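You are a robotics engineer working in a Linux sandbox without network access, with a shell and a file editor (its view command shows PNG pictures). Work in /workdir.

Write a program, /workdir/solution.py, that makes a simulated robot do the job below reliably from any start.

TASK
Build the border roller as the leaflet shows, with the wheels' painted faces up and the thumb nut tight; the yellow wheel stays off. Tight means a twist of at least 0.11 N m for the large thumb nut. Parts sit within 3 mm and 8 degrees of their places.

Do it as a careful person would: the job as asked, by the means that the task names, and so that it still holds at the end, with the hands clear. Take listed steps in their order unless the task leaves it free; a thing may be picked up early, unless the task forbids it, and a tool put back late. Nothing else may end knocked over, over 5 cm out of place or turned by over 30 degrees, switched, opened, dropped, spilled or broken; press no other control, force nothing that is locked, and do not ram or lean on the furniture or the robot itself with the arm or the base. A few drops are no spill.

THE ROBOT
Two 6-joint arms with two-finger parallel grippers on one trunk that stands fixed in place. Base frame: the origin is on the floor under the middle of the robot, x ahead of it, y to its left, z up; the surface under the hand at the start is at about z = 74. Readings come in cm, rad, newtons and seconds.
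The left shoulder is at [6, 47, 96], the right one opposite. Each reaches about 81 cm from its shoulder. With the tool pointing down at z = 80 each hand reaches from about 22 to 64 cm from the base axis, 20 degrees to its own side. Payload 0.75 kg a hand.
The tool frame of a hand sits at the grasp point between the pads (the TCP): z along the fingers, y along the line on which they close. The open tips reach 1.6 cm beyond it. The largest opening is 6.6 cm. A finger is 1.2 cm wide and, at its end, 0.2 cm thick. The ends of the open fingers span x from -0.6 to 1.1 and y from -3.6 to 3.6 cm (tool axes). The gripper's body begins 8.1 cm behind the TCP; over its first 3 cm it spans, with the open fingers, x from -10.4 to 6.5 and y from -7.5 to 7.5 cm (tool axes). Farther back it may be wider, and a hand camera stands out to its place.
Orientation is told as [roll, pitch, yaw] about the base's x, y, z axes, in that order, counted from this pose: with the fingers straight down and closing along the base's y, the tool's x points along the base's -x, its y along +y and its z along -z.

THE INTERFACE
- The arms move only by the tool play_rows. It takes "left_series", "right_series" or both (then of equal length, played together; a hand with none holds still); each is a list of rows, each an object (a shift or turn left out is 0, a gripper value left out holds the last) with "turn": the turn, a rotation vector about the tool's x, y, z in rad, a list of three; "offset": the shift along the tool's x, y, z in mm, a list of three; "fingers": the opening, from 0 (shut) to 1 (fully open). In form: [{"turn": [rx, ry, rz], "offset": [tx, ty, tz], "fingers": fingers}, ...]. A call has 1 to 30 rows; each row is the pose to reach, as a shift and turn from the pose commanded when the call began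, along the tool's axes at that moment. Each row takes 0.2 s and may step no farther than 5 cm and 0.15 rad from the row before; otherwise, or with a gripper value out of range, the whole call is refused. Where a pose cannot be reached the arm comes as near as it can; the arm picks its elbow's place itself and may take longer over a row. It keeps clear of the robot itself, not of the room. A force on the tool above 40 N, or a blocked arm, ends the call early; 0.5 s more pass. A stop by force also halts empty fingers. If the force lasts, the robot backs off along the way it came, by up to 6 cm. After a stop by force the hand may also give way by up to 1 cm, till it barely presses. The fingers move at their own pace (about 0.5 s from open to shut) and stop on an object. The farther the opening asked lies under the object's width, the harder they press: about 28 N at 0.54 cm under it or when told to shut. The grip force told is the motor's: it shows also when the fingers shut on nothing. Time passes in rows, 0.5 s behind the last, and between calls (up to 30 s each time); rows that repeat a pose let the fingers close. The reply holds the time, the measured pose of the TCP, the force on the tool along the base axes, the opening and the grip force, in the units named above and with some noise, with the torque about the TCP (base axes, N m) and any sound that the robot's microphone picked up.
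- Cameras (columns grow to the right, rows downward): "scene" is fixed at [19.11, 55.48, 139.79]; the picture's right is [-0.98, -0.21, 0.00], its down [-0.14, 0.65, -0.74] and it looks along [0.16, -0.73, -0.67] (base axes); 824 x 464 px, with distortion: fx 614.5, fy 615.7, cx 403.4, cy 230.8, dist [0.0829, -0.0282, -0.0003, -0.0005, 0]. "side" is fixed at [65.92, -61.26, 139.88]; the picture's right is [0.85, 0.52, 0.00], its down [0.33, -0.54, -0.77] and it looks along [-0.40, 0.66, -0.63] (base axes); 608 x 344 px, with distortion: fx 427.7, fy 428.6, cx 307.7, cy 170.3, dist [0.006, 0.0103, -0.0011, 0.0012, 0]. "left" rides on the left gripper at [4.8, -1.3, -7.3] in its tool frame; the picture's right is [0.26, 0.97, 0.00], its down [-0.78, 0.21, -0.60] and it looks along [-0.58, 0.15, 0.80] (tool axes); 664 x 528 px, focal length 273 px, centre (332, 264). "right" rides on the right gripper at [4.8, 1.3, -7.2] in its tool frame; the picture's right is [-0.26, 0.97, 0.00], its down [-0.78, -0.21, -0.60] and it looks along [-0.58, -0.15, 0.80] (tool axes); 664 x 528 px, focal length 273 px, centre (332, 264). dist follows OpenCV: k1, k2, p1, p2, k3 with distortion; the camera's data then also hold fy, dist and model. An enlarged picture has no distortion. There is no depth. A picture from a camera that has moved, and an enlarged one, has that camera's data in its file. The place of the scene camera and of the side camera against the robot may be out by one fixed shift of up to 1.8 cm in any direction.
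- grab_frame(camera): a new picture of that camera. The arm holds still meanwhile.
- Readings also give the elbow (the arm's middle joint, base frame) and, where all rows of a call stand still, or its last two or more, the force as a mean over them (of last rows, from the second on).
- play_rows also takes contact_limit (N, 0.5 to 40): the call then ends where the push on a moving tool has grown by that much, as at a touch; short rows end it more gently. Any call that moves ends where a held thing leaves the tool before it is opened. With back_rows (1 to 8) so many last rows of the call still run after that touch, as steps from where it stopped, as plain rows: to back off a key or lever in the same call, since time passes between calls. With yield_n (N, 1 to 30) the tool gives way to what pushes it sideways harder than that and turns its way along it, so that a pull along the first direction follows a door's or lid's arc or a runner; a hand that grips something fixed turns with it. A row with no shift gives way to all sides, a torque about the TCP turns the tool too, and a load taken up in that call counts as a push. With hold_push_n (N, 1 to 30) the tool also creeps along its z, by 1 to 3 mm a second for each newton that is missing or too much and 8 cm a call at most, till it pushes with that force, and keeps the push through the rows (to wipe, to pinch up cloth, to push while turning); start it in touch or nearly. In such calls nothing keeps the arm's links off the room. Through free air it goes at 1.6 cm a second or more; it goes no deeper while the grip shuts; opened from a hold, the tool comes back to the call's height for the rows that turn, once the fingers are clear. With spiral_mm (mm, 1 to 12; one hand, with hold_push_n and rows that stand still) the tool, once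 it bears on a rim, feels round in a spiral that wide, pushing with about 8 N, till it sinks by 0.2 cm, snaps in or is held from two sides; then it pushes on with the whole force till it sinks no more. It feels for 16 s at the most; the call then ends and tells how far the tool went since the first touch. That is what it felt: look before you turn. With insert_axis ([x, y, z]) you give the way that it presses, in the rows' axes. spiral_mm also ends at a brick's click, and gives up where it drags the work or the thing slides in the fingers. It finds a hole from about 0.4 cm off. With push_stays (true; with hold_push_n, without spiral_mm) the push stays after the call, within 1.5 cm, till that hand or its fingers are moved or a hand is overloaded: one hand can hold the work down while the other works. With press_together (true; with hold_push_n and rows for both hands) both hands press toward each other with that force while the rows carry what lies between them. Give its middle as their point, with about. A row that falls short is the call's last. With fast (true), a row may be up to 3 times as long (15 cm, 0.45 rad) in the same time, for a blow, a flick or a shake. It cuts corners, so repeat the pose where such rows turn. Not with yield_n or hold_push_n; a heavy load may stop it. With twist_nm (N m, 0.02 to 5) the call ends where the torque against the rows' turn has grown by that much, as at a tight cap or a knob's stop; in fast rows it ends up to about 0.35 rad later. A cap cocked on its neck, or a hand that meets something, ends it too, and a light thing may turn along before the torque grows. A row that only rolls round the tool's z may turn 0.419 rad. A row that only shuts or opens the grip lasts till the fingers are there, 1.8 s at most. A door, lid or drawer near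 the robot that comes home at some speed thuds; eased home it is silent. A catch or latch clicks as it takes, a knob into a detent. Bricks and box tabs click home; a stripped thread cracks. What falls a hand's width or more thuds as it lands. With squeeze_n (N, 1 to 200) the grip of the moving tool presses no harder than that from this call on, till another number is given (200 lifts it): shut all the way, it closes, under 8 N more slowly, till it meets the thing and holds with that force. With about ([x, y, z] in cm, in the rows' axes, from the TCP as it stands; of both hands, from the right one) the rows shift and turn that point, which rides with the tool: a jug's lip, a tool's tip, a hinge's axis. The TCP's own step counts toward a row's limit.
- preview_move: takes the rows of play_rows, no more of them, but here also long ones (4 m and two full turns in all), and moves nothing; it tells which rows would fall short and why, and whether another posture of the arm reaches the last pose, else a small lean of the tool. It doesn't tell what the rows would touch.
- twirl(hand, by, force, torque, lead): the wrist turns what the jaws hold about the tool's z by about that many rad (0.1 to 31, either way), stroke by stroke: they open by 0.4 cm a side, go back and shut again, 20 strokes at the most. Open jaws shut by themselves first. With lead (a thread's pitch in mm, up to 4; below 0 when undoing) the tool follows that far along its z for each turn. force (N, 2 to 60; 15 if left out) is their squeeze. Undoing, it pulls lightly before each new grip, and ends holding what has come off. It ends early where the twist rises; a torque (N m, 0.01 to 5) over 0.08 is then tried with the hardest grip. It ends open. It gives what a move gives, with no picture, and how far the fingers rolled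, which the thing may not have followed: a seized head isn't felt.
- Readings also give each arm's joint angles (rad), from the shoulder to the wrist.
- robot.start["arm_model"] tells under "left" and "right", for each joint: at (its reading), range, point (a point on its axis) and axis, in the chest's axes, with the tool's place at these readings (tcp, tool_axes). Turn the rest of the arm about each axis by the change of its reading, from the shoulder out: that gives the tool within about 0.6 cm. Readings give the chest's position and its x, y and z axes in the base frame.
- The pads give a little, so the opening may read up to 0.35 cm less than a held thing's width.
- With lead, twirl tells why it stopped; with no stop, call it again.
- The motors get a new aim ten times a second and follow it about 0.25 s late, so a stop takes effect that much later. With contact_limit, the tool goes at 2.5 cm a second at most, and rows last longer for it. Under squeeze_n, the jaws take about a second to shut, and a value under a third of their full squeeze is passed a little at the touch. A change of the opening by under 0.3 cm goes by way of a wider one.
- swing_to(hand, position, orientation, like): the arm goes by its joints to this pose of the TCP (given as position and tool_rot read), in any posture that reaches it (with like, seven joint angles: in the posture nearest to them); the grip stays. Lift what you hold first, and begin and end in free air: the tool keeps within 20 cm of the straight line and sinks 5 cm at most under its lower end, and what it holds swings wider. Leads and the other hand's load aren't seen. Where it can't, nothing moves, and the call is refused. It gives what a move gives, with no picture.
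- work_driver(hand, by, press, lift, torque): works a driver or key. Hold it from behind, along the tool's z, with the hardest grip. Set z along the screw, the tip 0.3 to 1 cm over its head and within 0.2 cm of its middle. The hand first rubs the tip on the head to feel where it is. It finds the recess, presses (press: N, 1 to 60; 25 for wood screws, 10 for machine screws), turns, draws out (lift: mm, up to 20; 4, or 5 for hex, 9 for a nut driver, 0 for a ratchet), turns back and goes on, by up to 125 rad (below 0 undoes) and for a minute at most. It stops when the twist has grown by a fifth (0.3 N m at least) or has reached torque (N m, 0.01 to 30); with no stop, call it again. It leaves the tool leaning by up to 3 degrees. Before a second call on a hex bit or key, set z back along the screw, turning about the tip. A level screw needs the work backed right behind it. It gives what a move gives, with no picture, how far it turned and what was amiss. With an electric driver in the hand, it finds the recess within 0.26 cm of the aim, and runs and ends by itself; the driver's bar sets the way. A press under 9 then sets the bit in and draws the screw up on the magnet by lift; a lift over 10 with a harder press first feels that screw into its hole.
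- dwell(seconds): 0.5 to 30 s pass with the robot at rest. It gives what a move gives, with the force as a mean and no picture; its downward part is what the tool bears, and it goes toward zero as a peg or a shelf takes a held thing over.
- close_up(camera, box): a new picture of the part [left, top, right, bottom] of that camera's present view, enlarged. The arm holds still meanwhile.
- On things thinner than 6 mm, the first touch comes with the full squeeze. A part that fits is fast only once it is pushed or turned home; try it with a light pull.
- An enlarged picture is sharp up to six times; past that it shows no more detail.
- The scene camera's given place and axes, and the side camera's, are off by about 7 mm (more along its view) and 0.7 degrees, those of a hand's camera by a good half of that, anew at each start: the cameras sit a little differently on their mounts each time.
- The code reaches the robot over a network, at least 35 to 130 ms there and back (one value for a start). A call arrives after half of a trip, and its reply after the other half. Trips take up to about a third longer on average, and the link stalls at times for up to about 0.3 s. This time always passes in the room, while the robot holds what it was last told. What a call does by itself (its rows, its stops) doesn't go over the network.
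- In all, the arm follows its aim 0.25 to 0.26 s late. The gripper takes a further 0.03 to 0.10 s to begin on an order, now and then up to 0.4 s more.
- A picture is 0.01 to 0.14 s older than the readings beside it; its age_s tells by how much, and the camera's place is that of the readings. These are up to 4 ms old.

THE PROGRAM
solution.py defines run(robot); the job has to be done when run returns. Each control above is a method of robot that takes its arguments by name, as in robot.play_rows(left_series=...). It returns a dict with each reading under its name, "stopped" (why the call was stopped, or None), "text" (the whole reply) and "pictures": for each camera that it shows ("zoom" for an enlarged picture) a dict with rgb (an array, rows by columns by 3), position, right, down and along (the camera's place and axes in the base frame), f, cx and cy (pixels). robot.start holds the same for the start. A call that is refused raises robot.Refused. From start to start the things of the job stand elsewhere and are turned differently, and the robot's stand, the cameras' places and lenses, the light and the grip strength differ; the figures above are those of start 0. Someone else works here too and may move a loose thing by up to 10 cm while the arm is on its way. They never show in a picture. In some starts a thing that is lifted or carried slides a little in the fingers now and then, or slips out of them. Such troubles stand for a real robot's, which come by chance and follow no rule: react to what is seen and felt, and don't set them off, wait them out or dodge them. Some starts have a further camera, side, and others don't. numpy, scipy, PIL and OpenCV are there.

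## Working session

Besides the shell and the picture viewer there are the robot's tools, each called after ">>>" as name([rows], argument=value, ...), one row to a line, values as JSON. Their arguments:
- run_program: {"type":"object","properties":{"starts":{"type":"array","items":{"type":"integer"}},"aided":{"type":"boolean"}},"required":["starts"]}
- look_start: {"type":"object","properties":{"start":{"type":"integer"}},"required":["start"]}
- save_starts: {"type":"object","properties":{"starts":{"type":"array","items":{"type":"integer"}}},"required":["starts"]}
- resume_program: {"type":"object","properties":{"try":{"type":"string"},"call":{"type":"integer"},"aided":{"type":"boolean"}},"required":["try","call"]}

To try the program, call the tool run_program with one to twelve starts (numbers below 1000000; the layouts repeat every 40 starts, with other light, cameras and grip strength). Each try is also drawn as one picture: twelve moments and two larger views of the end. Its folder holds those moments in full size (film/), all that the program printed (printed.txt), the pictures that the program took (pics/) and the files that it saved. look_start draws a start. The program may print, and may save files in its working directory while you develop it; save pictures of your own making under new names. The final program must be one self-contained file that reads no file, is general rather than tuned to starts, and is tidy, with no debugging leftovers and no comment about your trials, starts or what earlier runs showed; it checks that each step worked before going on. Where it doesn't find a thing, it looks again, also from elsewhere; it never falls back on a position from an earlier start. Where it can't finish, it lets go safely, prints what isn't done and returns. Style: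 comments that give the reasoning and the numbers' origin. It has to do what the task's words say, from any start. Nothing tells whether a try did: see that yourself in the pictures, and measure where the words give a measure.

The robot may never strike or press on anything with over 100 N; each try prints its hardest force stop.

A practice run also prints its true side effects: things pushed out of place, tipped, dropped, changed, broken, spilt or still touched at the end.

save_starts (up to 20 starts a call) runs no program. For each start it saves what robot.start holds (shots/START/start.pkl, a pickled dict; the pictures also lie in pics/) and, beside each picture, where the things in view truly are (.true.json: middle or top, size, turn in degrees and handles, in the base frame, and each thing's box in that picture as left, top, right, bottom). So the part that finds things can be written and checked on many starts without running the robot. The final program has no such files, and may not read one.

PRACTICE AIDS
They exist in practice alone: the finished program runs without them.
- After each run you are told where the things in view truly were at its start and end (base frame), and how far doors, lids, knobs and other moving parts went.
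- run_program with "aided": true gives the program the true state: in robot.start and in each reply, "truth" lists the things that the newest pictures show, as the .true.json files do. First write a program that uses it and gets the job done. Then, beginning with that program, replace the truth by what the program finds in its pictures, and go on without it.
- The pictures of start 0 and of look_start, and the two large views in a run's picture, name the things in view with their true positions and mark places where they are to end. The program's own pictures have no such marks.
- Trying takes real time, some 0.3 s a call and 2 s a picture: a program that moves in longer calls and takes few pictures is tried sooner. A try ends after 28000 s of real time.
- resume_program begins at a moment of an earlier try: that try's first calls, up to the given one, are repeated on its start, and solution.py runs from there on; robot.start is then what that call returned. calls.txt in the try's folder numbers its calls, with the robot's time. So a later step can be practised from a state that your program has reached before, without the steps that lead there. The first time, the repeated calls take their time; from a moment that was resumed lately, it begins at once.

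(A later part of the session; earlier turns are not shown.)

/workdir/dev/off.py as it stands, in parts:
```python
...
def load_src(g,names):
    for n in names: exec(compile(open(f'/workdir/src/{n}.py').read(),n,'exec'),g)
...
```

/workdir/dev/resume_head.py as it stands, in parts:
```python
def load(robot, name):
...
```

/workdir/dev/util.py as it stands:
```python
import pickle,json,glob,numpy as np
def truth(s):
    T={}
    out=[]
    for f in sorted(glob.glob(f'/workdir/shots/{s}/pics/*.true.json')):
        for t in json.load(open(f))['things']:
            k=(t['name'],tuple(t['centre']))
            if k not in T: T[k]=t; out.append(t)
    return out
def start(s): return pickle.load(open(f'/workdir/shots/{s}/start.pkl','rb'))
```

>>> run_program(starts=[27,35,36,5,33,38,37,25,49,30,11,21])

```text
start 27: the program ran to its end; ended at 653 s after 426 calls; force stops 0; side effects: none; picture: runs/020_start27/film.png
truly, at the start (base frame, cm): roller handle middle [34.4, 12.0, 79.1], turned 89.0 degrees; black spacer middle [48.0, 2.3, 74.4], turned -62.0 degrees; blue wave wheel middle [36.3, -9.2, 74.8], turned 105.0 degrees; black spacer middle [40.8, 3.8, 74.4], turned -116.0 degrees; green tree wheel middle [27.7, -17.2, 74.8], turned 149.0 degrees; black spacer middle [26.8, -10.3, 74.4], turned 71.0 degrees; red hill wheel middle [24.3, 13.3, 74.8], turned -45.0 degrees; large thumb nut middle [18.8, -9.9, 74.7], turned -130.0 degrees; yellow road wheel middle [45.7, -12.0, 74.8], turned -129.0 degrees; red globe segment middle [30.6, -35.3, 79.9], turned -90.0 degrees; green globe segment middle [38.8, -35.3, 79.9], turned -90.0 degrees; blue globe segment middle [22.4, -35.3, 79.9], turned -90.0 degrees; purple globe segment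 middle [47.0, -35.3, 79.9], turned -90.0 degrees; leaflet middle [64.2, -4.6, 87.3], turned -86.0 degrees; drying board middle [34.7, -35.0, 74.9], turned -90.0 degrees; globe pillar middle [38.2, -45.5, 84.0], turned -180.0 degrees
truly, at the end (base frame, cm): roller handle middle [29.5, 9.2, 79.1], turned 60.0 degrees; black spacer middle [25.5, 2.3, 81.0], turned -117.0 degrees; blue wave wheel middle [25.5, 2.3, 77.4], turned 64.0 degrees; black spacer middle [25.5, 2.3, 78.6], turned -131.0 degrees; green tree wheel middle [25.5, 2.3, 79.8], turned 58.0 degrees; black spacer middle [25.5, 2.3, 76.2], turned 68.0 degrees; red hill wheel middle [25.5, 2.3, 82.2], turned -108.0 degrees; large thumb nut middle [25.5, 2.3, 83.8], turned 68.0 degrees; red globe segment middle [30.6, -35.3, 79.9], turned -90.0 degrees; blue globe segment middle [22.4, -35.3, 79.9], turned -90.0 degrees; green globe segment middle [38.8, -35.3, 79.9], turned -90.0 degrees; drying board middle [34.7, -35.0, 74.9], turned -90.0 degrees; purple globe segment middle [47.0, -35.3, 79.9], turned -90.0 degrees; globe pillar middle [38.2, -45.5, 84.0], turned -180.0 degrees; south cap middle [24.7, -48.0, 79.3], turned -90.0 degrees; lighthouse tower middle [40.8, 48.4, 76.2], turned -175.0 degrees
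Looking again: the spacer part is not where it was.
The roller is built and its nut is tight.

start 35: the program ran to its end; ended at 653 s after 447 calls; force stops 0; side effects: none; picture: runs/020_start35/film.png
truly, at the start (base frame, cm): roller handle middle [58.8, 3.8, 79.1], turned 80.0 degrees; black spacer middle [37.0, -23.9, 74.4], turned -72.0 degrees; blue wave wheel middle [33.0, 3.6, 74.8], turned -156.0 degrees; black spacer middle [36.4, -13.9, 74.4], turned 64.0 degrees; green tree wheel middle [52.6, -28.1, 74.8], turned 166.0 degrees; black spacer middle [42.5, -26.2, 74.4], turned 64.0 degrees; red hill wheel middle [50.0, 1.4, 74.8], turned 146.0 degrees; large thumb nut middle [37.9, -30.8, 74.7], turned -105.0 degrees; blue globe segment middle [32.4, -40.3, 79.9], turned -90.0 degrees; red globe segment middle [40.6, -40.3, 79.9], turned -90.0 degrees; yellow road wheel middle [55.7, -17.0, 74.8], turned -129.0 degrees; green globe segment middle [48.8, -40.3, 79.9], turned -90.0 degrees; drying board middle [44.7, -40.0, 74.9], turned -90.0 degrees; model hut middle [48.8, 37.8, 75.3], turned 180.0 degrees; purple globe segment middle [57.0, -40.3, 79.9], turned -90.0 degrees
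truly, at the end (base frame, cm): roller handle middle [36.5, -7.6, 79.1], turned -41.0 degrees; black spacer middle [30.5, -2.3, 78.6], turned -86.0 degrees; blue wave wheel middle [30.5, -2.3, 77.4], turned -24.0 degrees; black spacer middle [30.5, -2.3, 76.2], turned 51.0 degrees; green tree wheel middle [30.5, -2.3, 79.8], turned 104.0 degrees; black spacer middle [30.5, -2.3, 81.0], turned 78.0 degrees; red hill wheel middle [30.5, -2.3, 82.2], turned -174.0 degrees; large thumb nut middle [30.5, -2.3, 83.8], turned -175.0 degrees; blue globe segment middle [32.4, -40.3, 79.9], turned -90.0 degrees; red globe segment middle [40.6, -40.3, 79.9], turned -90.0 degrees; green globe segment middle [48.8, -40.3, 79.9], turned -90.0 degrees; drying board middle [44.7, -40.0, 74.9], turned -90.0 degrees; south cap middle [34.7, -53.0, 79.3], turned -90.0 degrees; model hut middle [48.8, 37.8, 75.3], turned 180.0 degrees; long sand layer middle [44.0, 47.4, 74.5], turned -90.0 degrees; lighthouse tower middle [50.8, 43.4, 76.2], turned -175.0 degrees
Looking again: the nut is not on the axle.
The roller is built and its nut is tight.

start 36: the program ran to its end; ended at 772 s after 497 calls; force stops 0; side effects: none; picture: runs/020_start36/film.png
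truly, at the start (base frame, cm): roller handle middle [31.1, -1.1, 79.1], turned -126.0 degrees; black spacer middle [19.7, -9.9, 74.4], turned -159.0 degrees; blue wave wheel middle [46.3, 2.3, 74.8], turned -11.0 degrees; black spacer middle [18.8, 15.1, 74.4], turned -141.0 degrees; green tree wheel middle [43.6, -16.5, 74.8], turned 20.0 degrees; black spacer middle [36.6, -18.2, 74.4], turned -44.0 degrees; red hill wheel middle [48.6, 15.8, 74.8], turned 159.0 degrees; large thumb nut middle [20.5, -21.5, 74.7], turned -48.0 degrees; red globe segment middle [30.6, -30.3, 79.9], turned -90.0 degrees; green globe segment middle [38.8, -30.3, 79.9], turned -90.0 degrees; blue globe segment middle [22.4, -30.3, 79.9], turned -90.0 degrees; yellow road wheel middle [45.7, -7.0, 74.8], turned -129.0 degrees; purple globe segment middle [47.0, -30.3, 79.9], turned -90.0 degrees; drying board middle [34.7, -30.0, 74.9], turned -90.0 degrees; globe pillar middle [38.2, -40.5, 84.0], turned -180.0 degrees; leaflet middle [68.6, -4.3, 87.3], turned -96.0 degrees
truly, at the end (base frame, cm): roller handle middle [28.1, -5.9, 79.1], turned -82.0 degrees; black spacer middle [27.0, 2.0, 78.6], turned -177.0 degrees; blue wave wheel middle [27.0, 2.0, 77.4], turned -88.0 degrees; black spacer middle [27.0, 2.0, 81.0], turned -41.0 degrees; green tree wheel middle [27.0, 2.0, 79.8], turned 3.0 degrees; black spacer middle [27.0, 2.0, 76.2], turned -115.0 degrees; red hill wheel middle [27.0, 2.0, 82.2], turned -97.0 degrees; large thumb nut middle [27.0, 2.0, 83.8], turned 108.0 degrees; red globe segment middle [30.6, -30.3, 79.9], turned -90.0 degrees; blue globe segment middle [22.4, -30.3, 79.9], turned -90.0 degrees; green globe segment middle [38.8, -30.3, 79.9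], turned -90.0 degrees; globe pillar middle [38.2, -40.5, 84.0], turned -180.0 degrees; drying board middle [34.7, -30.0, 74.9], turned -90.0 degrees; south cap middle [24.7, -43.0, 79.3], turned -90.0 degrees; purple globe segment middle [47.0, -30.3, 79.9], turned -90.0 degrees; weighted globe foot middle [34.7, -55.0, 75.7], turned -90.0 degrees
Looking again: the left arm was stopped: stopped in row 9 (left hand): the held thing left the tool; the commanded pose is now the measured one.
Looking again: the nut is not on the axle.
The roller is built and its nut is tight.

start 5: the program ran to its end; ended at 1147 s after 508 calls; force stops 0; side effects: none; picture: runs/020_start5/film.png
truly, at the start (base frame, cm): roller handle middle [45.4, 28.1, 79.1], turned 78.0 degrees; black spacer middle [32.6, -2.9, 74.4], turned -81.0 degrees; blue wave wheel middle [36.6, 23.9, 74.8], turned 73.0 degrees; black spacer middle [44.4, 13.8, 74.4], turned -39.0 degrees; green tree wheel middle [32.7, -15.0, 74.8], turned 56.0 degrees; black spacer middle [19.9, -3.7, 74.4], turned 137.0 degrees; red hill wheel middle [29.9, 12.7, 74.8], turned 133.0 degrees; large thumb nut middle [29.0, 3.3, 74.7], turned -81.0 degrees; yellow road wheel middle [45.7, -2.0, 74.8], turned -129.0 degrees; green globe segment middle [38.8, -25.3, 79.9], turned -90.0 degrees; red globe segment middle [30.6, -25.3, 79.9], turned -90.0 degrees; model hut middle [38.8, 52.8, 75.3], turned 180.0 degrees; purple globe segment middle [47.0, -25.3, 79.9], turned -90.0 degrees; blue globe segment middle [22.4, -25.3, 79.9], turned -90.0 degrees; drying board middle [34.7, -25.0, 74.9], turned -90.0 degrees; leaflet middle [65.1, 4.5, 87.3], turned -91.0 degrees
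truly, at the end (base frame, cm): roller handle middle [45.4, 28.1, 79.1], turned 78.0 degrees; black spacer middle [32.6, -2.9, 74.4], turned -81.0 degrees; blue wave wheel middle [36.6, 23.9, 74.8], turned 73.0 degrees; black spacer middle [44.4, 13.8, 74.4], turned -39.0 degrees; green tree wheel middle [32.7, -15.0, 74.8], turned 56.0 degrees; black spacer middle [19.9, -3.7, 74.4], turned 137.0 degrees; red hill wheel middle [29.9, 12.7, 74.8], turned 133.0 degrees; large thumb nut middle [29.0, 3.3, 74.7], turned -81.0 degrees; red globe segment middle [30.6, -25.3, 79.9], turned -90.0 degrees; blue globe segment middle [22.4, -25.3, 79.9], turned -90.0 degrees; green globe segment middle [38.8, -25.3, 79.9], turned -90.0 degrees; globe pillar middle [38.2, -35.5, 84.0], turned -180.0 degrees; south cap middle [24.7, -38.0, 79.3], turned -90.0 degrees; drying board middle [34.7, -25.0, 74.9], turned -90.0 degrees; purple globe segment middle [47.0, -25.3, 79.9], turned -90.0 degrees; weighted globe foot middle [34.7, -50.0, 75.7], turned -90.0 degrees
Looking again: the handle is not where it was.
Looking again: the handle is not where it was.
Looking again: the handle is not where it was.
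Looking again: the handle is not where it was.
Looking again: the handle is not where it was.
Looking again: the handle is not where it was.
Looking again: the fingers did not close on the part.
Looking again: the fingers did not close on the part.
Looking again: the handle is not where it was.
Looking again: the fingers did not close on the part.
Looking again: the handle is not where it was.
Looking again: the fingers did not close on the part.
Not done: putting on the spacer part, putting on the blue part, putting on the spacer part, putting on the green part, putting on the spacer part, putting on the red part, putting on the nut part, tightening the nut.

start 33: the program ran to its end; ended at 666 s after 442 calls; force stops 0; side effects: none; picture: runs/020_start33/film.png
truly, at the start (base frame, cm): roller handle middle [42.7, 0.7, 79.1], turned -91.0 degrees; black spacer middle [51.3, -17.1, 74.4], turned 41.0 degrees; blue wave wheel middle [56.6, 19.9, 74.8], turned -91.0 degrees; black spacer middle [62.6, -8.3, 74.4], turned 41.0 degrees; green tree wheel middle [43.0, -20.5, 74.8], turned 169.0 degrees; black spacer middle [37.4, -8.8, 74.4], turned -107.0 degrees; red hill wheel middle [46.4, 18.2, 74.8], turned -17.0 degrees; large thumb nut middle [34.7, -2.6, 74.7], turned -99.0 degrees; blue globe segment middle [32.4, -30.3, 79.9], turned -90.0 degrees; red globe segment middle [40.6, -30.3, 79.9], turned -90.0 degrees; green globe segment middle [48.8, -30.3, 79.9], turned -90.0 degrees; yellow road wheel middle [55.7, -7.0, 74.8], turned -129.0 degrees; drying board middle [44.7, -30.0, 74.9], turned -90.0 degrees; purple globe segment middle [57.0, -30.3, 79.9], turned -90.0 degrees; globe pillar middle [48.2, -40.5, 84.0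], turned -180.0 degrees; south cap middle [34.7, -43.0, 79.3], turned -90.0 degrees
truly, at the end (base frame, cm): roller handle middle [30.0, -6.7, 79.1], turned -90.0 degrees; black spacer middle [30.0, 1.2, 78.6], turned 27.0 degrees; blue wave wheel middle [30.1, 1.3, 77.4], turned -78.0 degrees; black spacer middle [30.1, 1.2, 81.0], turned 7.0 degrees; green tree wheel middle [30.1, 1.2, 79.8], turned 49.0 degrees; red hill wheel middle [30.0, 1.2, 82.2], turned -2.0 degrees; large thumb nut middle [30.0, 1.3, 83.8], turned 72.0 degrees; blue globe segment middle [32.4, -30.3, 79.9], turned -90.0 degrees; red globe segment middle [40.6, -30.3, 79.9], turned -90.0 degrees; south cap middle [34.7, -43.0, 79.3], turned -90.0 degrees; green globe segment middle [48.8, -30.3, 79.9], turned -90.0 degrees; drying board middle [44.7, -30.0, 74.9], turned -90.0 degrees; globe pillar middle [48.2, -40.5, 84.0], turned -180.0 degrees; purple globe segment middle [57.0, -30.3, 79.9], turned -90.0 degrees; model hut middle [48.8, 47.8, 75.3], turned 180.0 degrees; weighted globe foot middle [44.7, -55.0, 75.7], turned -90.0 degrees
Looking again: the part does not sit well in the fingers.
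The roller is built and its nut is tight.

start 38: the program ran to its end; ended at 1703 s after 917 calls; force stops 0; side effects: none; picture: runs/020_start38/film.png
truly, at the start (base frame, cm): roller handle middle [41.2, 10.0, 79.1], turned -90.0 degrees; black spacer middle [33.7, -13.3, 74.4], turned 64.0 degrees; blue wave wheel middle [37.3, -5.2, 74.8], turned 124.0 degrees; black spacer middle [29.2, -18.5, 74.4], turned 64.0 degrees; green tree wheel middle [41.2, -20.0, 74.8], turned 125.0 degrees; black spacer middle [47.0, 7.3, 74.4], turned -162.0 degrees; red hill wheel middle [32.6, 15.6, 74.8], turned 162.0 degrees; large thumb nut middle [29.3, 3.9, 74.7], turned 65.0 degrees; red globe segment middle [35.6, -30.3, 79.9], turned -90.0 degrees; green globe segment middle [43.8, -30.3, 79.9], turned -90.0 degrees; blue globe segment middle [27.4, -30.3, 79.9], turned -90.0 degrees; purple globe segment middle [52.0, -30.3, 79.9], turned -90.0 degrees; drying board middle [39.7, -30.0, 74.9], turned -90.0 degrees; yellow road wheel middle [50.7, -7.0, 74.8], turned -129.0 degrees; globe pillar middle [43.2, -40.5, 84.0], turned 180.0 degrees; south cap middle [29.7, -43.0, 79.3], turned -90.0 degrees
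truly, at the end (base frame, cm): roller handle middle [22.5, -5.0, 76.0], turned -87.0 degrees; black spacer middle [22.6, 3.0, 76.5], turned 93.0 degrees; blue wave wheel middle [23.8, 3.1, 76.5], turned 92.0 degrees; black spacer middle [25.1, 3.1, 76.4], turned -86.0 degrees; green tree wheel middle [21.4, 3.0, 76.5], turned 93.0 degrees; black spacer middle [20.1, 2.9, 76.5], turned 93.0 degrees; red hill wheel middle [18.8, 2.8, 76.5], turned 85.0 degrees; large thumb nut middle [29.8, 3.1, 74.7], turned 23.0 degrees; blue globe segment middle [27.4, -30.3, 79.9], turned -90.0 degrees; red globe segment middle [35.6, -30.3, 79.9], turned -90.0 degrees; green globe segment middle [43.8, -30.3, 79.9], turned -90.0 degrees; south cap middle [29.7, -43.0, 79.3], turned -90.0 degrees; drying board middle [39.7, -30.0, 74.9], turned -90.0 degrees; globe pillar middle [43.2, -40.5, 84.0], turned 180.0 degrees; purple globe segment middle [52.0, -30.3, 79.9], turned -90.0 degrees; model hut middle [43.8, 47.8, 75.3], turned 180.0 degrees
Looking again: the handle is not where it was.
Looking again: the handle is not where it was.
Looking again: the handle is not where it was.
Looking again: the handle is not where it was.
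Looking again: the handle is not where it was.
Looking again: the handle is not where it was.
Looking again: the handle is not where it was.
Looking again: the handle is not where it was.
Looking again: the handle is not where it was.
Looking again: the handle is not where it was.
Looking again: the handle is not where it was.
Looking again: the handle is not where it was.
Not done: putting on the nut part, tightening the nut.

start 37: the program ran to its end; ended at 652 s after 437 calls; force stops 0; side effects: none; picture: runs/020_start37/film.png
truly, at the start (base frame, cm): roller handle middle [46.3, 10.0, 79.1], turned -145.0 degrees; black spacer middle [59.9, 15.6, 74.4], turned 45.0 degrees; blue wave wheel middle [50.0, 22.9, 74.8], turned 72.0 degrees; black spacer middle [40.6, 27.5, 74.4], turned 100.0 degrees; green tree wheel middle [40.2, -5.3, 74.8], turned 74.0 degrees; black spacer middle [54.4, 28.9, 74.4], turned 170.0 degrees; red hill wheel middle [61.9, 31.5, 74.8], turned -35.0 degrees; large thumb nut middle [40.6, 21.0, 74.7], turned -109.0 degrees; blue globe segment middle [37.4, -20.3, 79.9], turned -90.0 degrees; red globe segment middle [45.6, -20.3, 79.9], turned -90.0 degrees; green globe segment middle [53.8, -20.3, 79.9], turned -90.0 degrees; drying board middle [49.7, -20.0, 74.9], turned -90.0 degrees; yellow road wheel middle [60.7, 3.0, 74.8], turned -129.0 degrees; south cap middle [39.7, -33.0, 79.3], turned -90.0 degrees; purple globe segment middle [62.0, -20.3, 79.9], turned -90.0 degrees; globe pillar middle [53.2, -30.5, 84.0], turned 180.0 degrees
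truly, at the end (base frame, cm): roller handle middle [33.3, 7.0, 79.1], turned 98.0 degrees; black spacer middle [34.4, -1.0, 81.0], turned 83.0 degrees; blue wave wheel middle [34.4, -1.0, 77.4], turned 129.0 degrees; black spacer middle [34.4, -1.0, 76.2], turned 156.0 degrees; green tree wheel middle [34.4, -0.9, 79.8], turned -95.0 degrees; black spacer middle [34.4, -1.0, 78.6], turned -149.0 degrees; red hill wheel middle [34.4, -0.9, 82.2], turned 8.0 degrees; large thumb nut middle [34.4, -0.9, 83.8], turned -51.0 degrees; blue globe segment middle [37.4, -20.3, 79.9], turned -90.0 degrees; south cap middle [39.7, -33.0, 79.3], turned -90.0 degrees; red globe segment middle [45.6, -20.3, 79.9], turned -90.0 degrees; globe pillar middle [53.2, -30.5, 84.0], turned 180.0 degrees; green globe segment middle [53.8, -20.3, 79.9], turned -90.0 degrees; drying board middle [49.7, -20.0, 74.9], turned -90.0 degrees; weighted globe foot middle [49.7, -45.0, 75.7], turned -90.0 degrees
Looking again: the nut is not on the axle.
The roller is built and its nut is tight.

start 25: the program ran to its end; ended at 755 s after 504 calls; force stops 0; side effects: none; picture: runs/020_start25/film.png
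truly, at the start (base frame, cm): roller handle middle [41.2, -1.4, 79.1], turned -165.0 degrees; black spacer middle [38.3, 8.3, 74.4], turned 23.0 degrees; blue wave wheel middle [58.1, 3.4, 74.8], turned -16.0 degrees; black spacer middle [52.0, 16.1, 74.4], turned 121.0 degrees; green tree wheel middle [58.6, 11.8, 74.8], turned 149.0 degrees; black spacer middle [38.8, -20.4, 74.4], turned -3.0 degrees; red hill wheel middle [36.6, 16.7, 74.8], turned -66.0 degrees; large thumb nut middle [48.8, 7.8, 74.7], turned 172.0 degrees; blue globe segment middle [32.4, -30.3, 79.9], turned -90.0 degrees; red globe segment middle [40.6, -30.3, 79.9], turned -90.0 degrees; model hut middle [48.8, 47.8, 75.3], turned 180.0 degrees; yellow road wheel middle [55.7, -7.0, 74.8], turned -129.0 degrees; green globe segment middle [48.8, -30.3, 79.9], turned -90.0 degrees; drying board middle [44.7, -30.0, 74.9], turned -90.0 degrees; lighthouse tower middle [50.8, 53.4, 76.2], turned -175.0 degrees
truly, at the end (base frame, cm): roller handle middle [31.5, -8.9, 79.1], turned -95.0 degrees; black spacer middle [32.3, -0.9, 76.2], turned -12.0 degrees; blue wave wheel middle [32.2, -0.9, 77.4], turned -6.0 degrees; black spacer middle [32.3, -0.9, 78.6], turned 158.0 degrees; green tree wheel middle [32.3, -0.9, 79.8], turned 173.0 degrees; black spacer middle [32.2, -0.9, 81.0], turned -97.0 degrees; red hill wheel middle [32.2, -0.9, 82.2], turned -24.0 degrees; large thumb nut middle [32.2, -0.9, 83.8], turned -150.0 degrees; blue globe segment middle [32.4, -30.3, 79.9], turned -90.0 degrees; red globe segment middle [40.6, -30.3, 79.9], turned -90.0 degrees; south cap middle [34.7, -43.0, 79.3], turned -90.0 degrees; green globe segment middle [48.8, -30.3, 79.9], turned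 -90.0 degrees; drying board middle [44.7, -30.0, 74.9], turned -90.0 degrees; globe pillar middle [48.2, -40.5, 84.0], turned 180.0 degrees; purple globe segment middle [57.0, -30.3, 79.9], turned -90.0 degrees; model hut middle [48.8, 47.8, 75.3], turned 180.0 degrees
Looking again: the nut is not on the axle.
Looking again: the nut is not on the axle.
The roller is built and its nut is tight.

start 49: the program did not end by itself; ended at 296 s after 193 calls; force stops 0; side effects: none; picture: runs/020_start49/film.png
truly, at the start (base frame, cm): roller handle middle [49.2, 12.1, 79.1], turned 178.0 degrees; black spacer middle [35.4, 14.7, 74.4], turned 26.0 degrees; blue wave wheel middle [45.5, 20.2, 74.8], turned 68.0 degrees; black spacer middle [36.2, 35.5, 74.4], turned 174.0 degrees; green tree wheel middle [53.6, -11.2, 74.8], turned 166.0 degrees; black spacer middle [61.8, 19.6, 74.4], turned 36.0 degrees; red hill wheel middle [59.6, 27.5, 74.8], turned -44.0 degrees; large thumb nut middle [34.9, 21.9, 74.7], turned -29.0 degrees; blue globe segment middle [37.4, -20.3, 79.9], turned -90.0 degrees; red globe segment middle [45.6, -20.3, 79.9], turned -90.0 degrees; green globe segment middle [53.8, -20.3, 79.9], turned -90.0 degrees; drying board middle [49.7, -20.0, 74.9], turned -90.0 degrees; south cap middle [39.7, -33.0, 79.3], turned -90.0 degrees; purple globe segment middle [62.0, -20.3, 79.9], turned -90.0 degrees; globe pillar middle [53.2, -30.5, 84.0], turned -180.0 degrees; model hut middle [53.8, 57.8, 75.3], turned 180.0 degrees
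truly, at the end (base frame, cm): roller handle middle [38.0, 7.2, 79.1], turned 57.0 degrees; black spacer middle [33.7, 0.5, 76.2], turned 98.0 degrees; blue wave wheel middle [33.8, 0.5, 77.4], turned 151.0 degrees; black spacer middle [33.8, 0.4, 78.6], turned -156.0 degrees; green tree wheel middle [55.0, -11.3, 74.8], turned 151.0 degrees; black spacer middle [61.8, 19.6, 74.4], turned 36.0 degrees; red hill wheel middle [59.6, 27.5, 74.8], turned -44.0 degrees; large thumb nut middle [34.9, 21.9, 74.7], turned -29.0 degrees; blue globe segment middle [37.4, -20.3, 79.9], turned -90.0 degrees; red globe segment middle [45.6, -20.3, 79.9], turned -90.0 degrees; south cap middle [39.7, -33.0, 79.3], turned -90.0 degrees; green globe segment middle [53.8, -20.3, 79.9], turned -90.0 degrees; drying board middle [49.7, -20.0, 74.9], turned -90.0 degrees; globe pillar middle [53.2, -30.5, 84.0], turned -180.0 degrees; weighted globe foot middle [49.7, -45.0, 75.7], turned -90.0 degrees; purple globe segment middle [62.0, -20.3, 79.9], turned -90.0 degrees
Looking again: the right arm was stopped: stopped in row 7 (right hand): the held thing left the tool; the commanded pose is now the measured one.

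start 30: the program did not end by itself; ended at 254 s after 182 calls; force stops 0; side effects: none; picture: runs/020_start30/film.png
truly, at the start (base frame, cm): roller handle middle [40.9, 5.8, 79.1], turned 167.0 degrees; black spacer middle [42.3, -1.5, 74.4], turned 142.0 degrees; blue wave wheel middle [47.2, 16.8, 74.8], turned -43.0 degrees; black spacer middle [34.5, -1.7, 74.4], turned -2.0 degrees; green tree wheel middle [34.8, -15.1, 74.8], turned -129.0 degrees; black spacer middle [23.7, -23.1, 74.4], turned 83.0 degrees; red hill wheel middle [25.3, 13.4, 74.8], turned -68.0 degrees; large thumb nut middle [26.7, 3.7, 74.7], turned -33.0 degrees; red globe segment middle [35.6, -30.3, 79.9], turned -90.0 degrees; yellow road wheel middle [50.7, -7.0, 74.8], turned -129.0 degrees; blue globe segment middle [27.4, -30.3, 79.9], turned -90.0 degrees; green globe segment middle [43.8, -30.3, 79.9], turned -90.0 degrees; drying board middle [39.7, -30.0, 74.9], turned -90.0 degrees; purple globe segment middle [52.0, -30.3, 79.9], turned -90.0 degrees; globe pillar middle [43.2, -40.5, 84.0], turned -180.0 degrees; south cap middle [29.7, -43.0, 79.3], turned -90.0 degrees
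truly, at the end (base frame, cm): roller handle middle [26.5, -7.1, 79.1], turned -76.0 degrees; black spacer middle [24.5, 0.6, 76.2], turned -65.0 degrees; blue wave wheel middle [24.5, 0.6, 77.4], turned 179.0 degrees; black spacer middle [24.6, 0.6, 78.6], turned 67.0 degrees; green tree wheel middle [24.5, 0.7, 79.8], turned -112.0 degrees; black spacer middle [23.7, -23.1, 74.4], turned 83.0 degrees; red hill wheel middle [25.3, 13.4, 74.8], turned -68.0 degrees; large thumb nut middle [26.7, 3.7, 74.7], turned -33.0 degrees; yellow road wheel middle [50.7, -7.0, 74.8], turned -129.0 degrees; blue globe segment middle [27.4, -30.3, 79.9], turned -90.0 degrees; red globe segment middle [35.6, -30.3, 79.9], turned -90.0 degrees; drying board middle [39.7, -30.0, 74.9], turned -90.0 degrees; green globe segment middle [43.8, -30.3, 79.9], turned -90.0 degrees; model hut middle [43.8, 47.8, 75.3], turned 180.0 degrees; purple globe segment middle [52.0, -30.3, 79.9], turned -90.0 degrees; lighthouse tower middle [45.8, 53.4, 76.2], turned -175.0 degrees

start 11: the program ran to its end; ended at 635 s after 423 calls; force stops 0; side effects: none; picture: runs/020_start11/film.png
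truly, at the start (base frame, cm): roller handle middle [45.4, 7.9, 79.1], turned -179.0 degrees; black spacer middle [45.6, 17.9, 74.4], turned 51.0 degrees; blue wave wheel middle [52.4, 26.6, 74.8], turned 4.0 degrees; black spacer middle [35.8, 14.4, 74.4], turned -63.0 degrees; green tree wheel middle [52.3, -3.2, 74.8], turned 176.0 degrees; black spacer middle [49.1, 13.5, 74.4], turned 149.0 degrees; red hill wheel middle [38.3, 30.7, 74.8], turned -6.0 degrees; large thumb nut middle [58.9, 10.8, 74.7], turned -38.0 degrees; blue globe segment middle [37.4, -20.3, 79.9], turned -90.0 degrees; red globe segment middle [45.6, -20.3, 79.9], turned -90.0 degrees; green globe segment middle [53.8, -20.3, 79.9], turned -90.0 degrees; drying board middle [49.7, -20.0, 74.9], turned -90.0 degrees; yellow road wheel middle [60.7, 3.0, 74.8], turned -129.0 degrees; purple globe segment middle [62.0, -20.3, 79.9], turned -90.0 degrees; south cap middle [39.7, -33.0, 79.3], turned -90.0 degrees; globe pillar middle [53.2, -30.5, 84.0], turned 180.0 degrees
truly, at the end (base frame, cm): roller handle middle [37.9, 6.5, 79.1], turned 62.0 degrees; black spacer middle [34.2, -0.5, 78.6], turned 98.0 degrees; blue wave wheel middle [34.2, -0.5, 77.4], turned 65.0 degrees; black spacer middle [34.2, -0.6, 76.2], turned 11.0 degrees; green tree wheel middle [34.2, -0.6, 79.8], turned 131.0 degrees; black spacer middle [34.2, -0.5, 81.0], turned -151.0 degrees; red hill wheel middle [34.2, -0.6, 82.2], turned 53.0 degrees; large thumb nut middle [34.2, -0.5, 83.8], turned 6.0 degrees; blue globe segment middle [37.4, -20.3, 79.9], turned -90.0 degrees; south cap middle [39.7, -33.0, 79.3], turned -90.0 degrees; red globe segment middle [45.6, -20.3, 79.9], turned -90.0 degrees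; globe pillar middle [53.2, -30.5, 84.0], turned 180.0 degrees; green globe segment middle [53.8, -20.3, 79.9], turned -90.0 degrees; drying board middle [49.7, -20.0, 74.9], turned -90.0 degrees; weighted globe foot middle [49.7, -45.0, 75.7], turned -90.0 degrees
Looking again: the fingers did not close on the part.
The roller is built and its nut is tight.

start 21: the program did not end by itself; ended at 229 s after 167 calls; force stops 0; side effects: none; picture: runs/020_start21/film.png
truly, at the start (base frame, cm): roller handle middle [38.0, 2.3, 79.1], turned -170.0 degrees; black spacer middle [50.7, -16.9, 74.4], turned -17.0 degrees; blue wave wheel middle [53.9, 24.6, 74.8], turned 102.0 degrees; black spacer middle [41.6, -5.2, 74.4], turned -47.0 degrees; green tree wheel middle [57.7, 7.5, 74.8], turned 172.0 degrees; black spacer middle [40.7, -9.3, 74.4], turned 89.0 degrees; red hill wheel middle [32.8, 13.4, 74.8], turned -6.0 degrees; large thumb nut middle [40.4, 19.0, 74.7], turned -129.0 degrees; blue globe segment middle [32.4, -25.3, 79.9], turned -90.0 degrees; red globe segment middle [40.6, -25.3, 79.9], turned -90.0 degrees; yellow road wheel middle [55.7, -2.0, 74.8], turned -129.0 degrees; green globe segment middle [48.8, -25.3, 79.9], turned -90.0 degrees; drying board middle [44.7, -25.0, 74.9], turned -90.0 degrees; purple globe segment middle [57.0, -25.3, 79.9], turned -90.0 degrees; globe pillar middle [48.2, -35.5, 84.0], turned 180.0 degrees; south cap middle [34.7, -38.0, 79.3], turned -90.0 degrees
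truly, at the end (base frame, cm): roller handle middle [34.5, 5.2, 79.1], turned 43.0 degrees; black spacer middle [50.7, -16.9, 74.4], turned -17.0 degrees; blue wave wheel middle [28.6, -0.2, 77.4], turned 132.0 degrees; black spacer middle [28.7, -0.2, 78.6], turned -118.0 degrees; green tree wheel middle [57.7, 7.5, 74.8], turned 172.0 degrees; black spacer middle [28.7, -0.2, 76.2], turned 44.0 degrees; red hill wheel middle [32.8, 13.4, 74.8], turned -6.0 degrees; large thumb nut middle [40.4, 19.0, 74.7], turned -129.0 degrees; blue globe segment middle [32.4, -25.3, 79.9], turned -90.0 degrees; yellow road wheel middle [55.7, -2.0, 74.8], turned -129.0 degrees; red globe segment middle [40.6, -25.3, 79.9], turned -90.0 degrees; drying board middle [44.7, -25.0, 74.9], turned -90.0 degrees; green globe segment middle [48.8, -25.3, 79.9], turned -90.0 degrees; purple globe segment middle [57.0, -25.3, 79.9], turned -90.0 degrees; south cap middle [34.7, -38.0, 79.3], turned -90.0 degrees; globe pillar middle [48.2, -35.5, 84.0], turned 180.0 degrees
```

```bash
cd /workdir; free -m; nproc; for s in 49 30 21; do echo == $s; ls -la runs/020_start$s | head -12; cat runs/020_start$s/printed.txt | tail -5; tail -4 runs/020_start$s/dev.txt | cut -c1-300; tail -2 runs/020_start$s/calls.txt; done; dmesg 2>/dev/null | tail -5; cat /sys/fs/cgroup/memory.max /sys/fs/cgroup/memory.peak /sys/fs/cgroup/memory.events 2>/dev/null
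```

```text
               total        used        free      shared  buff/cache   available
Mem:            3984         387        2874          13         947        3597
Swap:              0           0           0
2
== 49
total 41832
drwxr-xr-x  4 agent agent     4096 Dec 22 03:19 .
drwxr-xr-x 60 agent agent     4096 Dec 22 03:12 ..
-rw-r--r--  1 agent agent     4095 Jan  1  1970 calls.txt
-rw-r--r--  1 agent agent     4129 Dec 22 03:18 dev.txt
drwxr-xr-x  2 agent agent     4096 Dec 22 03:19 film
-rw-r--r--  1 agent agent  1291365 Jan  1  1970 film.png
drwxr-xr-x  2 agent agent     4096 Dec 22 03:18 pics
-rw-r--r--  1 agent agent      147 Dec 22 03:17 printed.txt
-rw-r--r--  1 agent agent    70739 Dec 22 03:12 solution.py
-rw-r--r--  1 agent agent 20714940 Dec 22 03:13 survey1.pkl
-rw-r--r--  1 agent agent 20714940 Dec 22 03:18 survey2.pkl
Looking again: the right arm was stopped: stopped in row 7 (right hand): the held thing left the tool; the commanded pose is now the measured one.
[236] SETBACK the right arm was stopped: stopped in row 7 (right hand): the held thing left the tool; the commanded pose is now the measured one
[296] survey [('green', [54.9, -11.8]), ('red', [59.9, 27.0]), ('yellow', [60.7, 2.4]), ('spacer', [62.1, 19.0]), ('nut', [35.2, 21.7]), ('handle', [34.0, 0.4])] 57.0 0.93615204 0.34 [66.1, -16.2, 36.2, 29.8]
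[296]   errors [ 2.3   0.2  -0.5  -4.53 -1.37  0.32] [-1.42  3.18  5.74] [0.57 0.1  0.04]
[296]   errors [-1.31  0.57 -0.5   1.81  2.    2.15] [ 2.98 -1.17 -1.77] [-0.57 -0.23 -0.11]
192 296.0 s play_rows
193 296.3 s grab_frame
== 30
total 21600
drwxr-xr-x  4 agent agent     4096 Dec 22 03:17 .
drwxr-xr-x 60 agent agent     4096 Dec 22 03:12 ..
-rw-r--r--  1 agent agent     3833 Jan  1  1970 calls.txt
-rw-r--r--  1 agent agent     4046 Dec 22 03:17 dev.txt
drwxr-xr-x  2 agent agent     4096 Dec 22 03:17 film
-rw-r--r--  1 agent agent  1298822 Jan  1  1970 film.png
drwxr-xr-x  2 agent agent     4096 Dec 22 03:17 pics
-rw-r--r--  1 agent agent        0 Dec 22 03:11 printed.txt
-rw-r--r--  1 agent agent    70739 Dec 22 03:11 solution.py
-rw-r--r--  1 agent agent 20714936 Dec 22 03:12 survey1.pkl
[246]     down [0.26 0.43 2.3 ]
[247]     down [1.03 0.38 2.01]
[248]     down [0.09 1.08 1.98]
[254]   on? green [0.38 0.63 0.23] 0.83 green
181 253.7 s play_rows
182 253.8 s close_up
== 21
total 21620
drwxr-xr-x  4 agent agent     4096 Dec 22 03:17 .
drwxr-xr-x 60 agent agent     4096 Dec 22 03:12 ..
-rw-r--r--  1 agent agent     3507 Jan  1  1970 calls.txt
-rw-r--r--  1 agent agent     3438 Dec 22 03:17 dev.txt
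drwxr-xr-x  2 agent agent     4096 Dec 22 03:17 film
-rw-r--r--  1 agent agent  1321607 Jan  1  1970 film.png
drwxr-xr-x  2 agent agent     4096 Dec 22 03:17 pics
-rw-r--r--  1 agent agent        0 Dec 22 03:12 printed.txt
-rw-r--r--  1 agent agent    70739 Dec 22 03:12 solution.py
-rw-r--r--  1 agent agent 20714942 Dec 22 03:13 survey1.pkl
[221]     down [-0.16  0.06  0.69]
[222]     down [-0.29  0.05  0.15]
[223]     down [-0.82 -0.53 -2.07]
[229]   on? spacer [-1.39 -0.61  1.46] 0.8 spacer
166 228.6 s play_rows
167 228.7 s close_up
```

```bash
cd /workdir; grep -v errors runs/020_start5/dev.txt | cut -c1-60,230-330 | head -60; echo; grep -v "errors\|    d" runs/020_start38/dev.txt | cut -c1-130 | awk '/THREAD/{n++} n>=6' | head -60
```

```text
[56] survey [('blue', [36.7, 23.9]), ('green', [32.5, -15.1] 35.2])] -105.0 0.7565912 0.28 [51.8, -20.8, 31.6, 18.2]
[56] SHIFT to [22.  2.] 60.0 cost 63
[56] PICK handle [47.8 35.2] left -75.0 0.0
[76]   work [-8.08  9.4 ] 0.25
[76] SETBACK the handle is not where it was
[130] survey [('blue', [36.8, 23.9]), ('green', [32.5, -15.1, 35.0])] -102.0 0.77225536 0.33 [51.8, -20.8, 31.6, 18.2]
[130] SHIFT to [22.  4.] 45.0 cost 63
[130] PICK handle [47.2 35. ] left -45.0 0.0
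[151]   work [2.88 8.96] 0.27
[151] SETBACK the handle is not where it was
[214] survey [('blue', [36.8, 23.9]), ('green', [32.5, -15.1, 35.2])] -105.0 0.7853451 0.34 [51.8, -20.8, 31.6, 18.2]
[214] SHIFT to [22.  2.] 60.0 cost 62
[214] PICK handle [47.8 35.2] left -105.0 0.0
[236]   work [-5.64  5.06] 0.27
[236] SETBACK the handle is not where it was
[290] survey [('blue', [36.8, 23.9]), ('green', [32.5, -15.1, 35.2])] -102.0 0.75350773 0.36 [51.8, -20.8, 31.6, 18.2]
[290] SHIFT to [22.  4.] 45.0 cost 64
[290] PICK handle [47.2 35.2] left -15.0 0.0
[325]   work [1.2  6.75] 0.28
[325] SETBACK the handle is not where it was
[380] survey [('blue', [36.8, 23.9]), ('green', [32.5, -15.1, 35.2])] -102.0 0.76928174 0.36 [51.8, -20.8, 31.6, 18.2]
[380] SHIFT to [22.  4.] 45.0 cost 64
[380] PICK handle [47.2 35.2] left -135.0 0.0
[418]   work [2.29 8.03] 0.29
[418] SETBACK the handle is not where it was
[484] survey [('blue', [36.8, 23.9]), ('green', [32.5, -15.1, 35.2])] -105.0 0.7874954 0.36 [51.8, -20.8, 31.6, 18.2]
[484] SHIFT to [22.  2.] 60.0 cost 64
[484] PICK handle [47.8 35.2] left 15.0 0.0
[520]   work [-2.17  6.63] 0.27
[520] SETBACK the handle is not where it was
[572] survey [('blue', [36.8, 23.9]), ('green', [32.4, -15.0, 35.0])] -105.0 0.73691326 0.36 [51.8, -20.8, 31.6, 18.2]
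[572] SHIFT to [22.  2.] 60.0 cost 65
[572] PICK handle [47.8 35. ] left -165.0 0.0
[612]   work [-3.27  7.85] 0.33
[613]   work [0.43 0.54] 0.31
[618]   closed 0.0 [-0.51  0.16 -0.42]
[618] SETBACK the fingers did not close on the part
[679] survey [('blue', [36.7, 23.9]), ('green', [32.5, -15.1, 35.2])] -105.0 0.7545123 0.36 [51.8, -20.8, 31.6, 18.2]
[679] SHIFT to [22.  2.] 60.0 cost 65
[679] PICK handle [47.8 35.2] left 105.0 0.0
[717]   work [-6.52  6.08] 0.34
[718]   work [-0.25  0.31] 0.32
[723]   closed 0.0 [-0.87 -1.8  -0.35]
[723] SETBACK the fingers did not close on the part
[788] survey [('blue', [36.8, 23.9]), ('green', [32.5, -15.1, 35.2])] -105.0 0.7921277 0.36 [51.8, -20.8, 31.6, 18.2]
[788] SHIFT to [24.  4.] 30.0 cost 65
[788] PICK handle [47.8 35.2] left 45.0 0.0
[827]   work [-0.49  7.21] 0.25
[827] SETBACK the handle is not where it was
[879] survey [('blue', [36.7, 23.9]), ('green', [32.4, -15.1, 35.0])] -102.0 0.7541062 0.36 [51.8, -20.8, 31.6, 18.2]
[879] SHIFT to [22.  4.] 45.0 cost 66
[879] PICK handle [47.2 35. ] left 135.0 0.0
[920]   work [0.23 5.96] 0.38
[921]   work [0.44 1.36] 0.39
[926]   closed 0.0 [ 0.18 -0.46 -0.13]
[926] SETBACK the fingers did not close on the part
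[983] survey [('blue', [36.7, 23.9]), ('green', [32.4, -15.1, 35.0])] -102.0 0.77679807 0.36 [51.8, -20.8, 31.6, 18.2]
[983] SHIFT to [22.  4.] 45.0 cost 67
[983] PICK handle [47.2 35. ] left -150.0 15.0
[1022]   work [5.58 8.97] 0.27

[266] THREAD cost 0 -60.0
[266] PICK red [33.49 15.01] left -45.0 0.0
[269]   find red [-0.2  -0.37] 0.9 red
[270]   find red [ 0.1  -0.08] 0.9 red
[275]   closed 5.05 [ 0.32  0.58 -0.98]
[277]   in hand [-1.18  1.08  0.18] [0.27 0.06 0.  ] 0.88 at [-0.14  0.04  0.22] w 5.05
[280]   work [-1.   0.6] 0.74
[280]   tip [ 0.54 -0.21] 0.68
[282]   in hand [-0.06  0.    0.08] [-0.4  -0.08 -0.  ] 0.89 at [-0.14  0.04  0.23] w 5.05
[285]   aimed [ 0.46  0.1  -0.83]
[287]   in hand [-0.04  0.03  0.13] [0.37 0.01 0.  ] 0.89 at [-0.15  0.05  0.24] w 5.05
[287]     sunk 10.6
[296]   on? red [-0.21  0.18 -0.88] 0.75 red
[296] THREAD cost 14 -60.0
[296] PICK nut [29.96  3.4 ] left -165.0 20.0
[306]   find nut [-0.14 -1.08] 0.83 nut
[309]   find nut [0.24 0.51] 0.77 nut
[314]   closed 2.38 [ 0.28 -1.74 -0.48]
[316]   in hand [-0.38  2.07  0.18] [ 0.27 -0.47 -0.09] 0.87 at [-0.14  0.03  0.65] w 2.38
[322]   work [-14.09  -1.95] 0.18
[322] SETBACK the handle is not where it was
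[330]   set down [ 0.33 -0.39  1.12]
[393] survey [('yellow', [51.2, -7.7]), ('nut', [30.0, 3.4]), ('handle', [25.8, 2.4])] -81.0 0.81521976 0.31 [55.2, -25.6, 26.0, 2
[393] THREAD cost 10 -90.0
[393] PICK nut [30.04  3.38] left -150.0 15.0
[411]   find nut [-0.11 -0.59] 0.87 nut
[414]   find nut [-0.02  0.05] 0.75 nut
[418]   closed 2.22 [ 1.95 -2.56  3.29]
[420]   in hand [-1.8   3.65  0.62] [-1.79 -2.53  0.54] 0.86 at [-0.22  0.03  1.03] w 2.22
[426]   work [-15.52  -3.47] 0.25
[426] SETBACK the handle is not where it was
[433]   set down [-0.66  0.39  0.69]
[502] survey [('yellow', [51.2, -7.7]), ('nut', [30.0, 3.4]), ('handle', [26.4, 2.6])] -84.0 0.8816896 0.32 [55.2, -25.6, 26.0, 20
[502] THREAD cost 13 -30.0
[502] PICK nut [30.01  3.43] left -165.0 20.0
[534]   find nut [-0.25 -0.82] 0.88 nut
[537]   find nut [0.18 0.03] 0.79 nut
[542]   closed 2.39 [ 1.18  0.16 -0.12]
[544]   in hand [-0.08  0.62 -0.  ] [ 0.29 -0.01 -0.1 ] 0.87 at [-0.23  0.04  0.71] w 2.39
[551]   work [5.03 2.55] 0.16
[551] SETBACK the handle is not where it was
[560]   set down [-0.22 -0.31  0.8 ]
[620] survey [('yellow', [51.2, -7.8]), ('nut', [30.1, 3.4]), ('handle', [25.6, 2.2])] -81.0 0.7167122 0.32 [55.2, -25.6, 26.0, 20
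[620] THREAD cost 10 -120.0
[620] PICK nut [30.06  3.42] left -150.0 15.0
[649]   find nut [-0.26 -1.03] 0.88 nut
[652]   find nut [-0.14  0.23] 0.79 nut
[656]   closed 2.22 [-0.89 -0.52 -0.5 ]
[658]   in hand [-0.31  0.47  0.36] [-0.49  0.08  0.13] 0.88 at [-0.04  0.04  0.61] w 2.22
[663]   work [-14.09  -2.76] 0.26
[663] SETBACK the handle is not where it was
[670]   set down [ 0.37 -1.71  0.59]
[731] survey [('yellow', [51.2, -7.7]), ('nut', [30.1, 3.2]), ('handle', [27.0, 2.2])] -87.0 0.7291065 0.32 [55.2, -25.6, 26.0, 20
[731] THREAD cost 16 -0.0
[731] PICK nut [30.11  3.24] left -165.0 15.0
[765]   find nut [ 0.07 -0.94] 0.87 nut
[768]   find nut [-0.21  0.26] 0.76 nut
[772]   closed 2.35 [ 0.6  -0.88 -0.26]
[774]   in hand [-0.75  1.41  0.35] [ 0.31  0.3  -0.08] 0.86 at [-0.2   0.04  0.67] w 2.35
[782]   work [-2.16  6.06] 0.15
```

View /workdir/runs/020_start38/film.png

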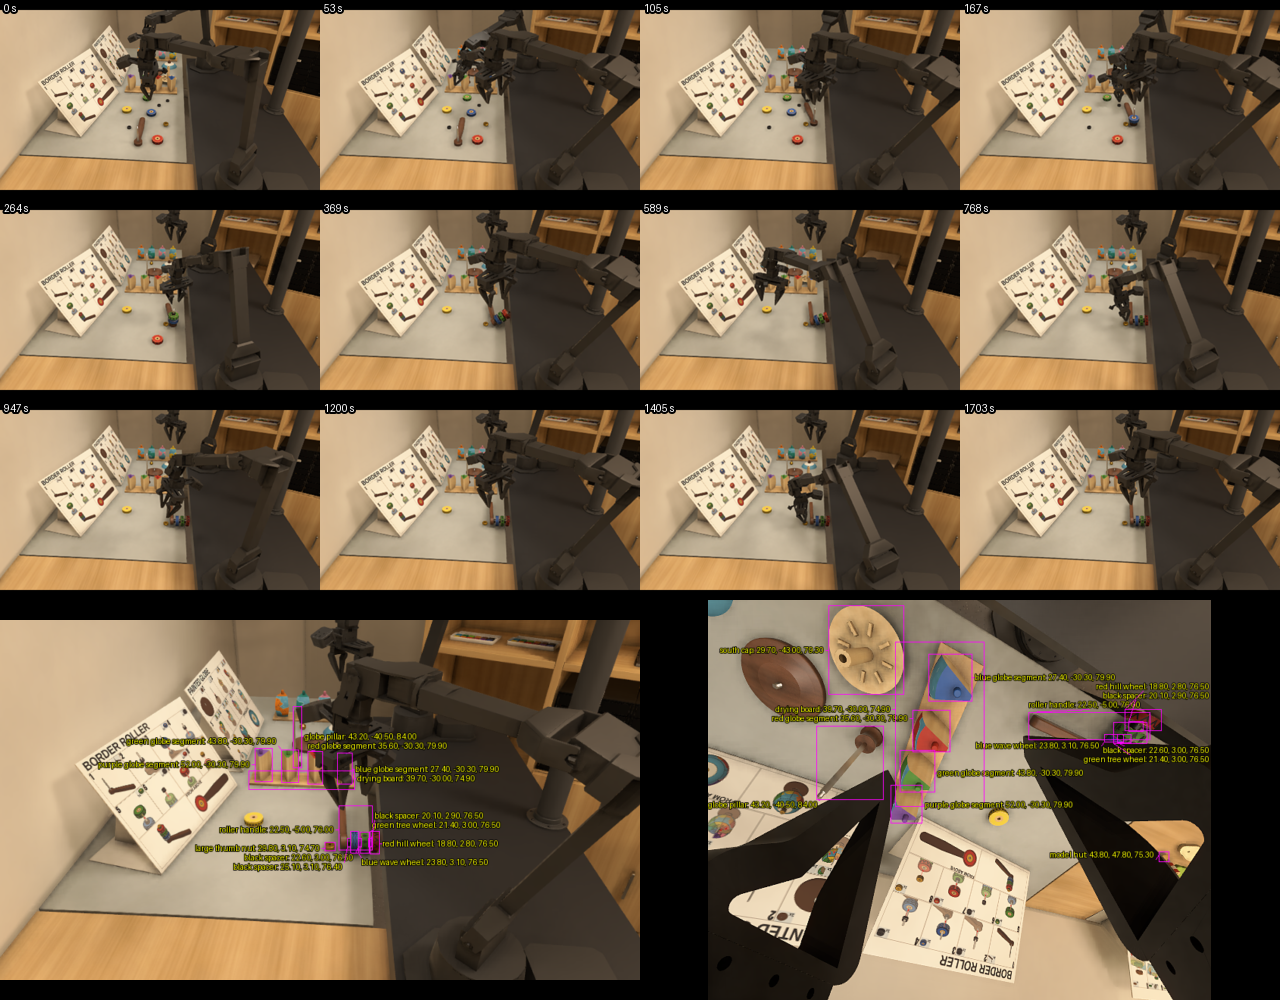

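```bash
cd /workdir; head -12 runs/020_start38/dev.txt | cut -c1-400; python3 - <<'E'
import sys; sys.path.insert(0,'dev')
from off import *
load_src(globals(),['a_base','b_see','c_find','d_plan'])
LOG,V,F=pickle.load(open('runs/020_start38/log.pkl','rb'))
np.set_printoptions(precision=3)
for l in LOG:
    if 295<l[5]<323: print(l[0],l[2],l[3]-l[2],l[4],l[5],l[6],l[7])
E
grep -n "close_up" runs/020_start38/calls.txt | awk '$2>290 && $2<325'
```

```text
[56] survey [('blue', [37.9, -5.8]), ('green', [41.5, -20.6]), ('red', [33.5, 15.0]), ('yellow', [51.2, -7.7]), ('spacer', [34.2, -13.8]), ('spacer', [29.5, -18.9]), ('spacer', [47.7, 6.5]), ('nut', [30.0, 3.4]), ('handle', [42.0, 17.2])] -90.0 0.90877515 0.3 [55.2, -25.6, 26.0, 20.8]
[56]   errors [ 0.07  0.44 -0.49  2.32 -3.2  -1.39] [-4.81 -0.07 -0.12] [-0.08 -0.04  0.01]
[56]   errors [-0.59 -0.1   0.1  -0.51  0.16  1.29] [-0.93  1.65 -2.19] [-0.09  0.04  0.05]
[56] SHIFT to [26.  2.] 15.0 cost 28
[56] PICK handle [42.  17.2] left -60.0 0.0
[75]   work [0.42 0.4 ] 0.59
[76]   work [-0.08  0.49] 0.59
[81]   closed 0.69 [-0.17 -0.22 -0.75]
[89]   set down [0.28 0.97 1.15]
[92] THREAD cost 1 -0.0
[92] PICK spacer [ 29.52 -18.88] right 90.0 0.0
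[99]   find spacer [-0.72  0.06] 0.73 spacer
left [ 1.106  0.686  1.111 -0.04   1.399  0.084] [-0.003 -0.009  0.008  0.004 -0.009 -0.004] 2 295.6 [0.6, -3.5, 5.5] 6.59
left [ 0.897  0.68   1.157  0.278  1.516 -2.013] [-0.001 -0.041 -0.004  0.006  0.006 -0.005] 21 306.0 [7.7, -11.8, -3.6] 4.1
left [ 0.931  0.658  1.188  0.287  1.489 -1.988] [ 0.007 -0.046  0.004  0.005 -0.006  0.003] 2 307.2 [10.5, -14.6, -0.6] 4.1
left [ 0.941  0.783  1.293  0.302  1.268 -2.062] [-0.001 -0.    -0.011  0.008  0.004 -0.007] 6 308.9 [2.2, -3.0, 4.0] 4.1
left [ 0.938  0.819  1.291  0.308  1.241 -2.081] [-0.006  0.    -0.017  0.008  0.005 -0.003] 2 310.2 [-1.7, 1.9, 4.5] 4.1
left [ 0.932  0.848  1.284  0.318  1.23  -2.086] [-0.004 -0.006 -0.015  0.002 -0.    -0.003] 2 311.1 [-9.4, 11.1, 3.7] 4.1
left [ 0.935  0.861  1.275  0.311  1.225 -2.086] [-0.    -0.009 -0.006  0.004 -0.01  -0.008] 2 312.1 [-8.3, 11.6, 4.6] 4.1
left [ 0.935  0.861  1.277  0.314  1.213 -2.09 ] [-0.001 -0.009 -0.008  0.     0.002 -0.003] 3 313.7 [-0.1, 0.3, 1.7] 2.38
left [ 0.936  0.656  1.188  0.286  1.489 -1.989] [-0.002 -0.044 -0.014  0.003  0.005  0.004] 7 315.6 [-1.5, 2.3, -7.0] 2.38
left [ 1.103  0.677  1.1   -0.036  1.412  0.085] [ 0.003 -0.011 -0.008 -0.001  0.001  0.002] 20 320.7 [-6.4, 12.4, -1.3] 2.38
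left [ 1.105  0.683  1.112 -0.039  1.395  0.082] [ 0.002 -0.011  0.006 -0.001 -0.003 -0.005] 2 321.6 [2.1, -3.9, 4.5] 2.38
238:238 295.7 s close_up
240:240 306.0 s close_up
243:243 309.0 s close_up
250:250 315.7 s close_up
253:253 321.7 s close_up
```

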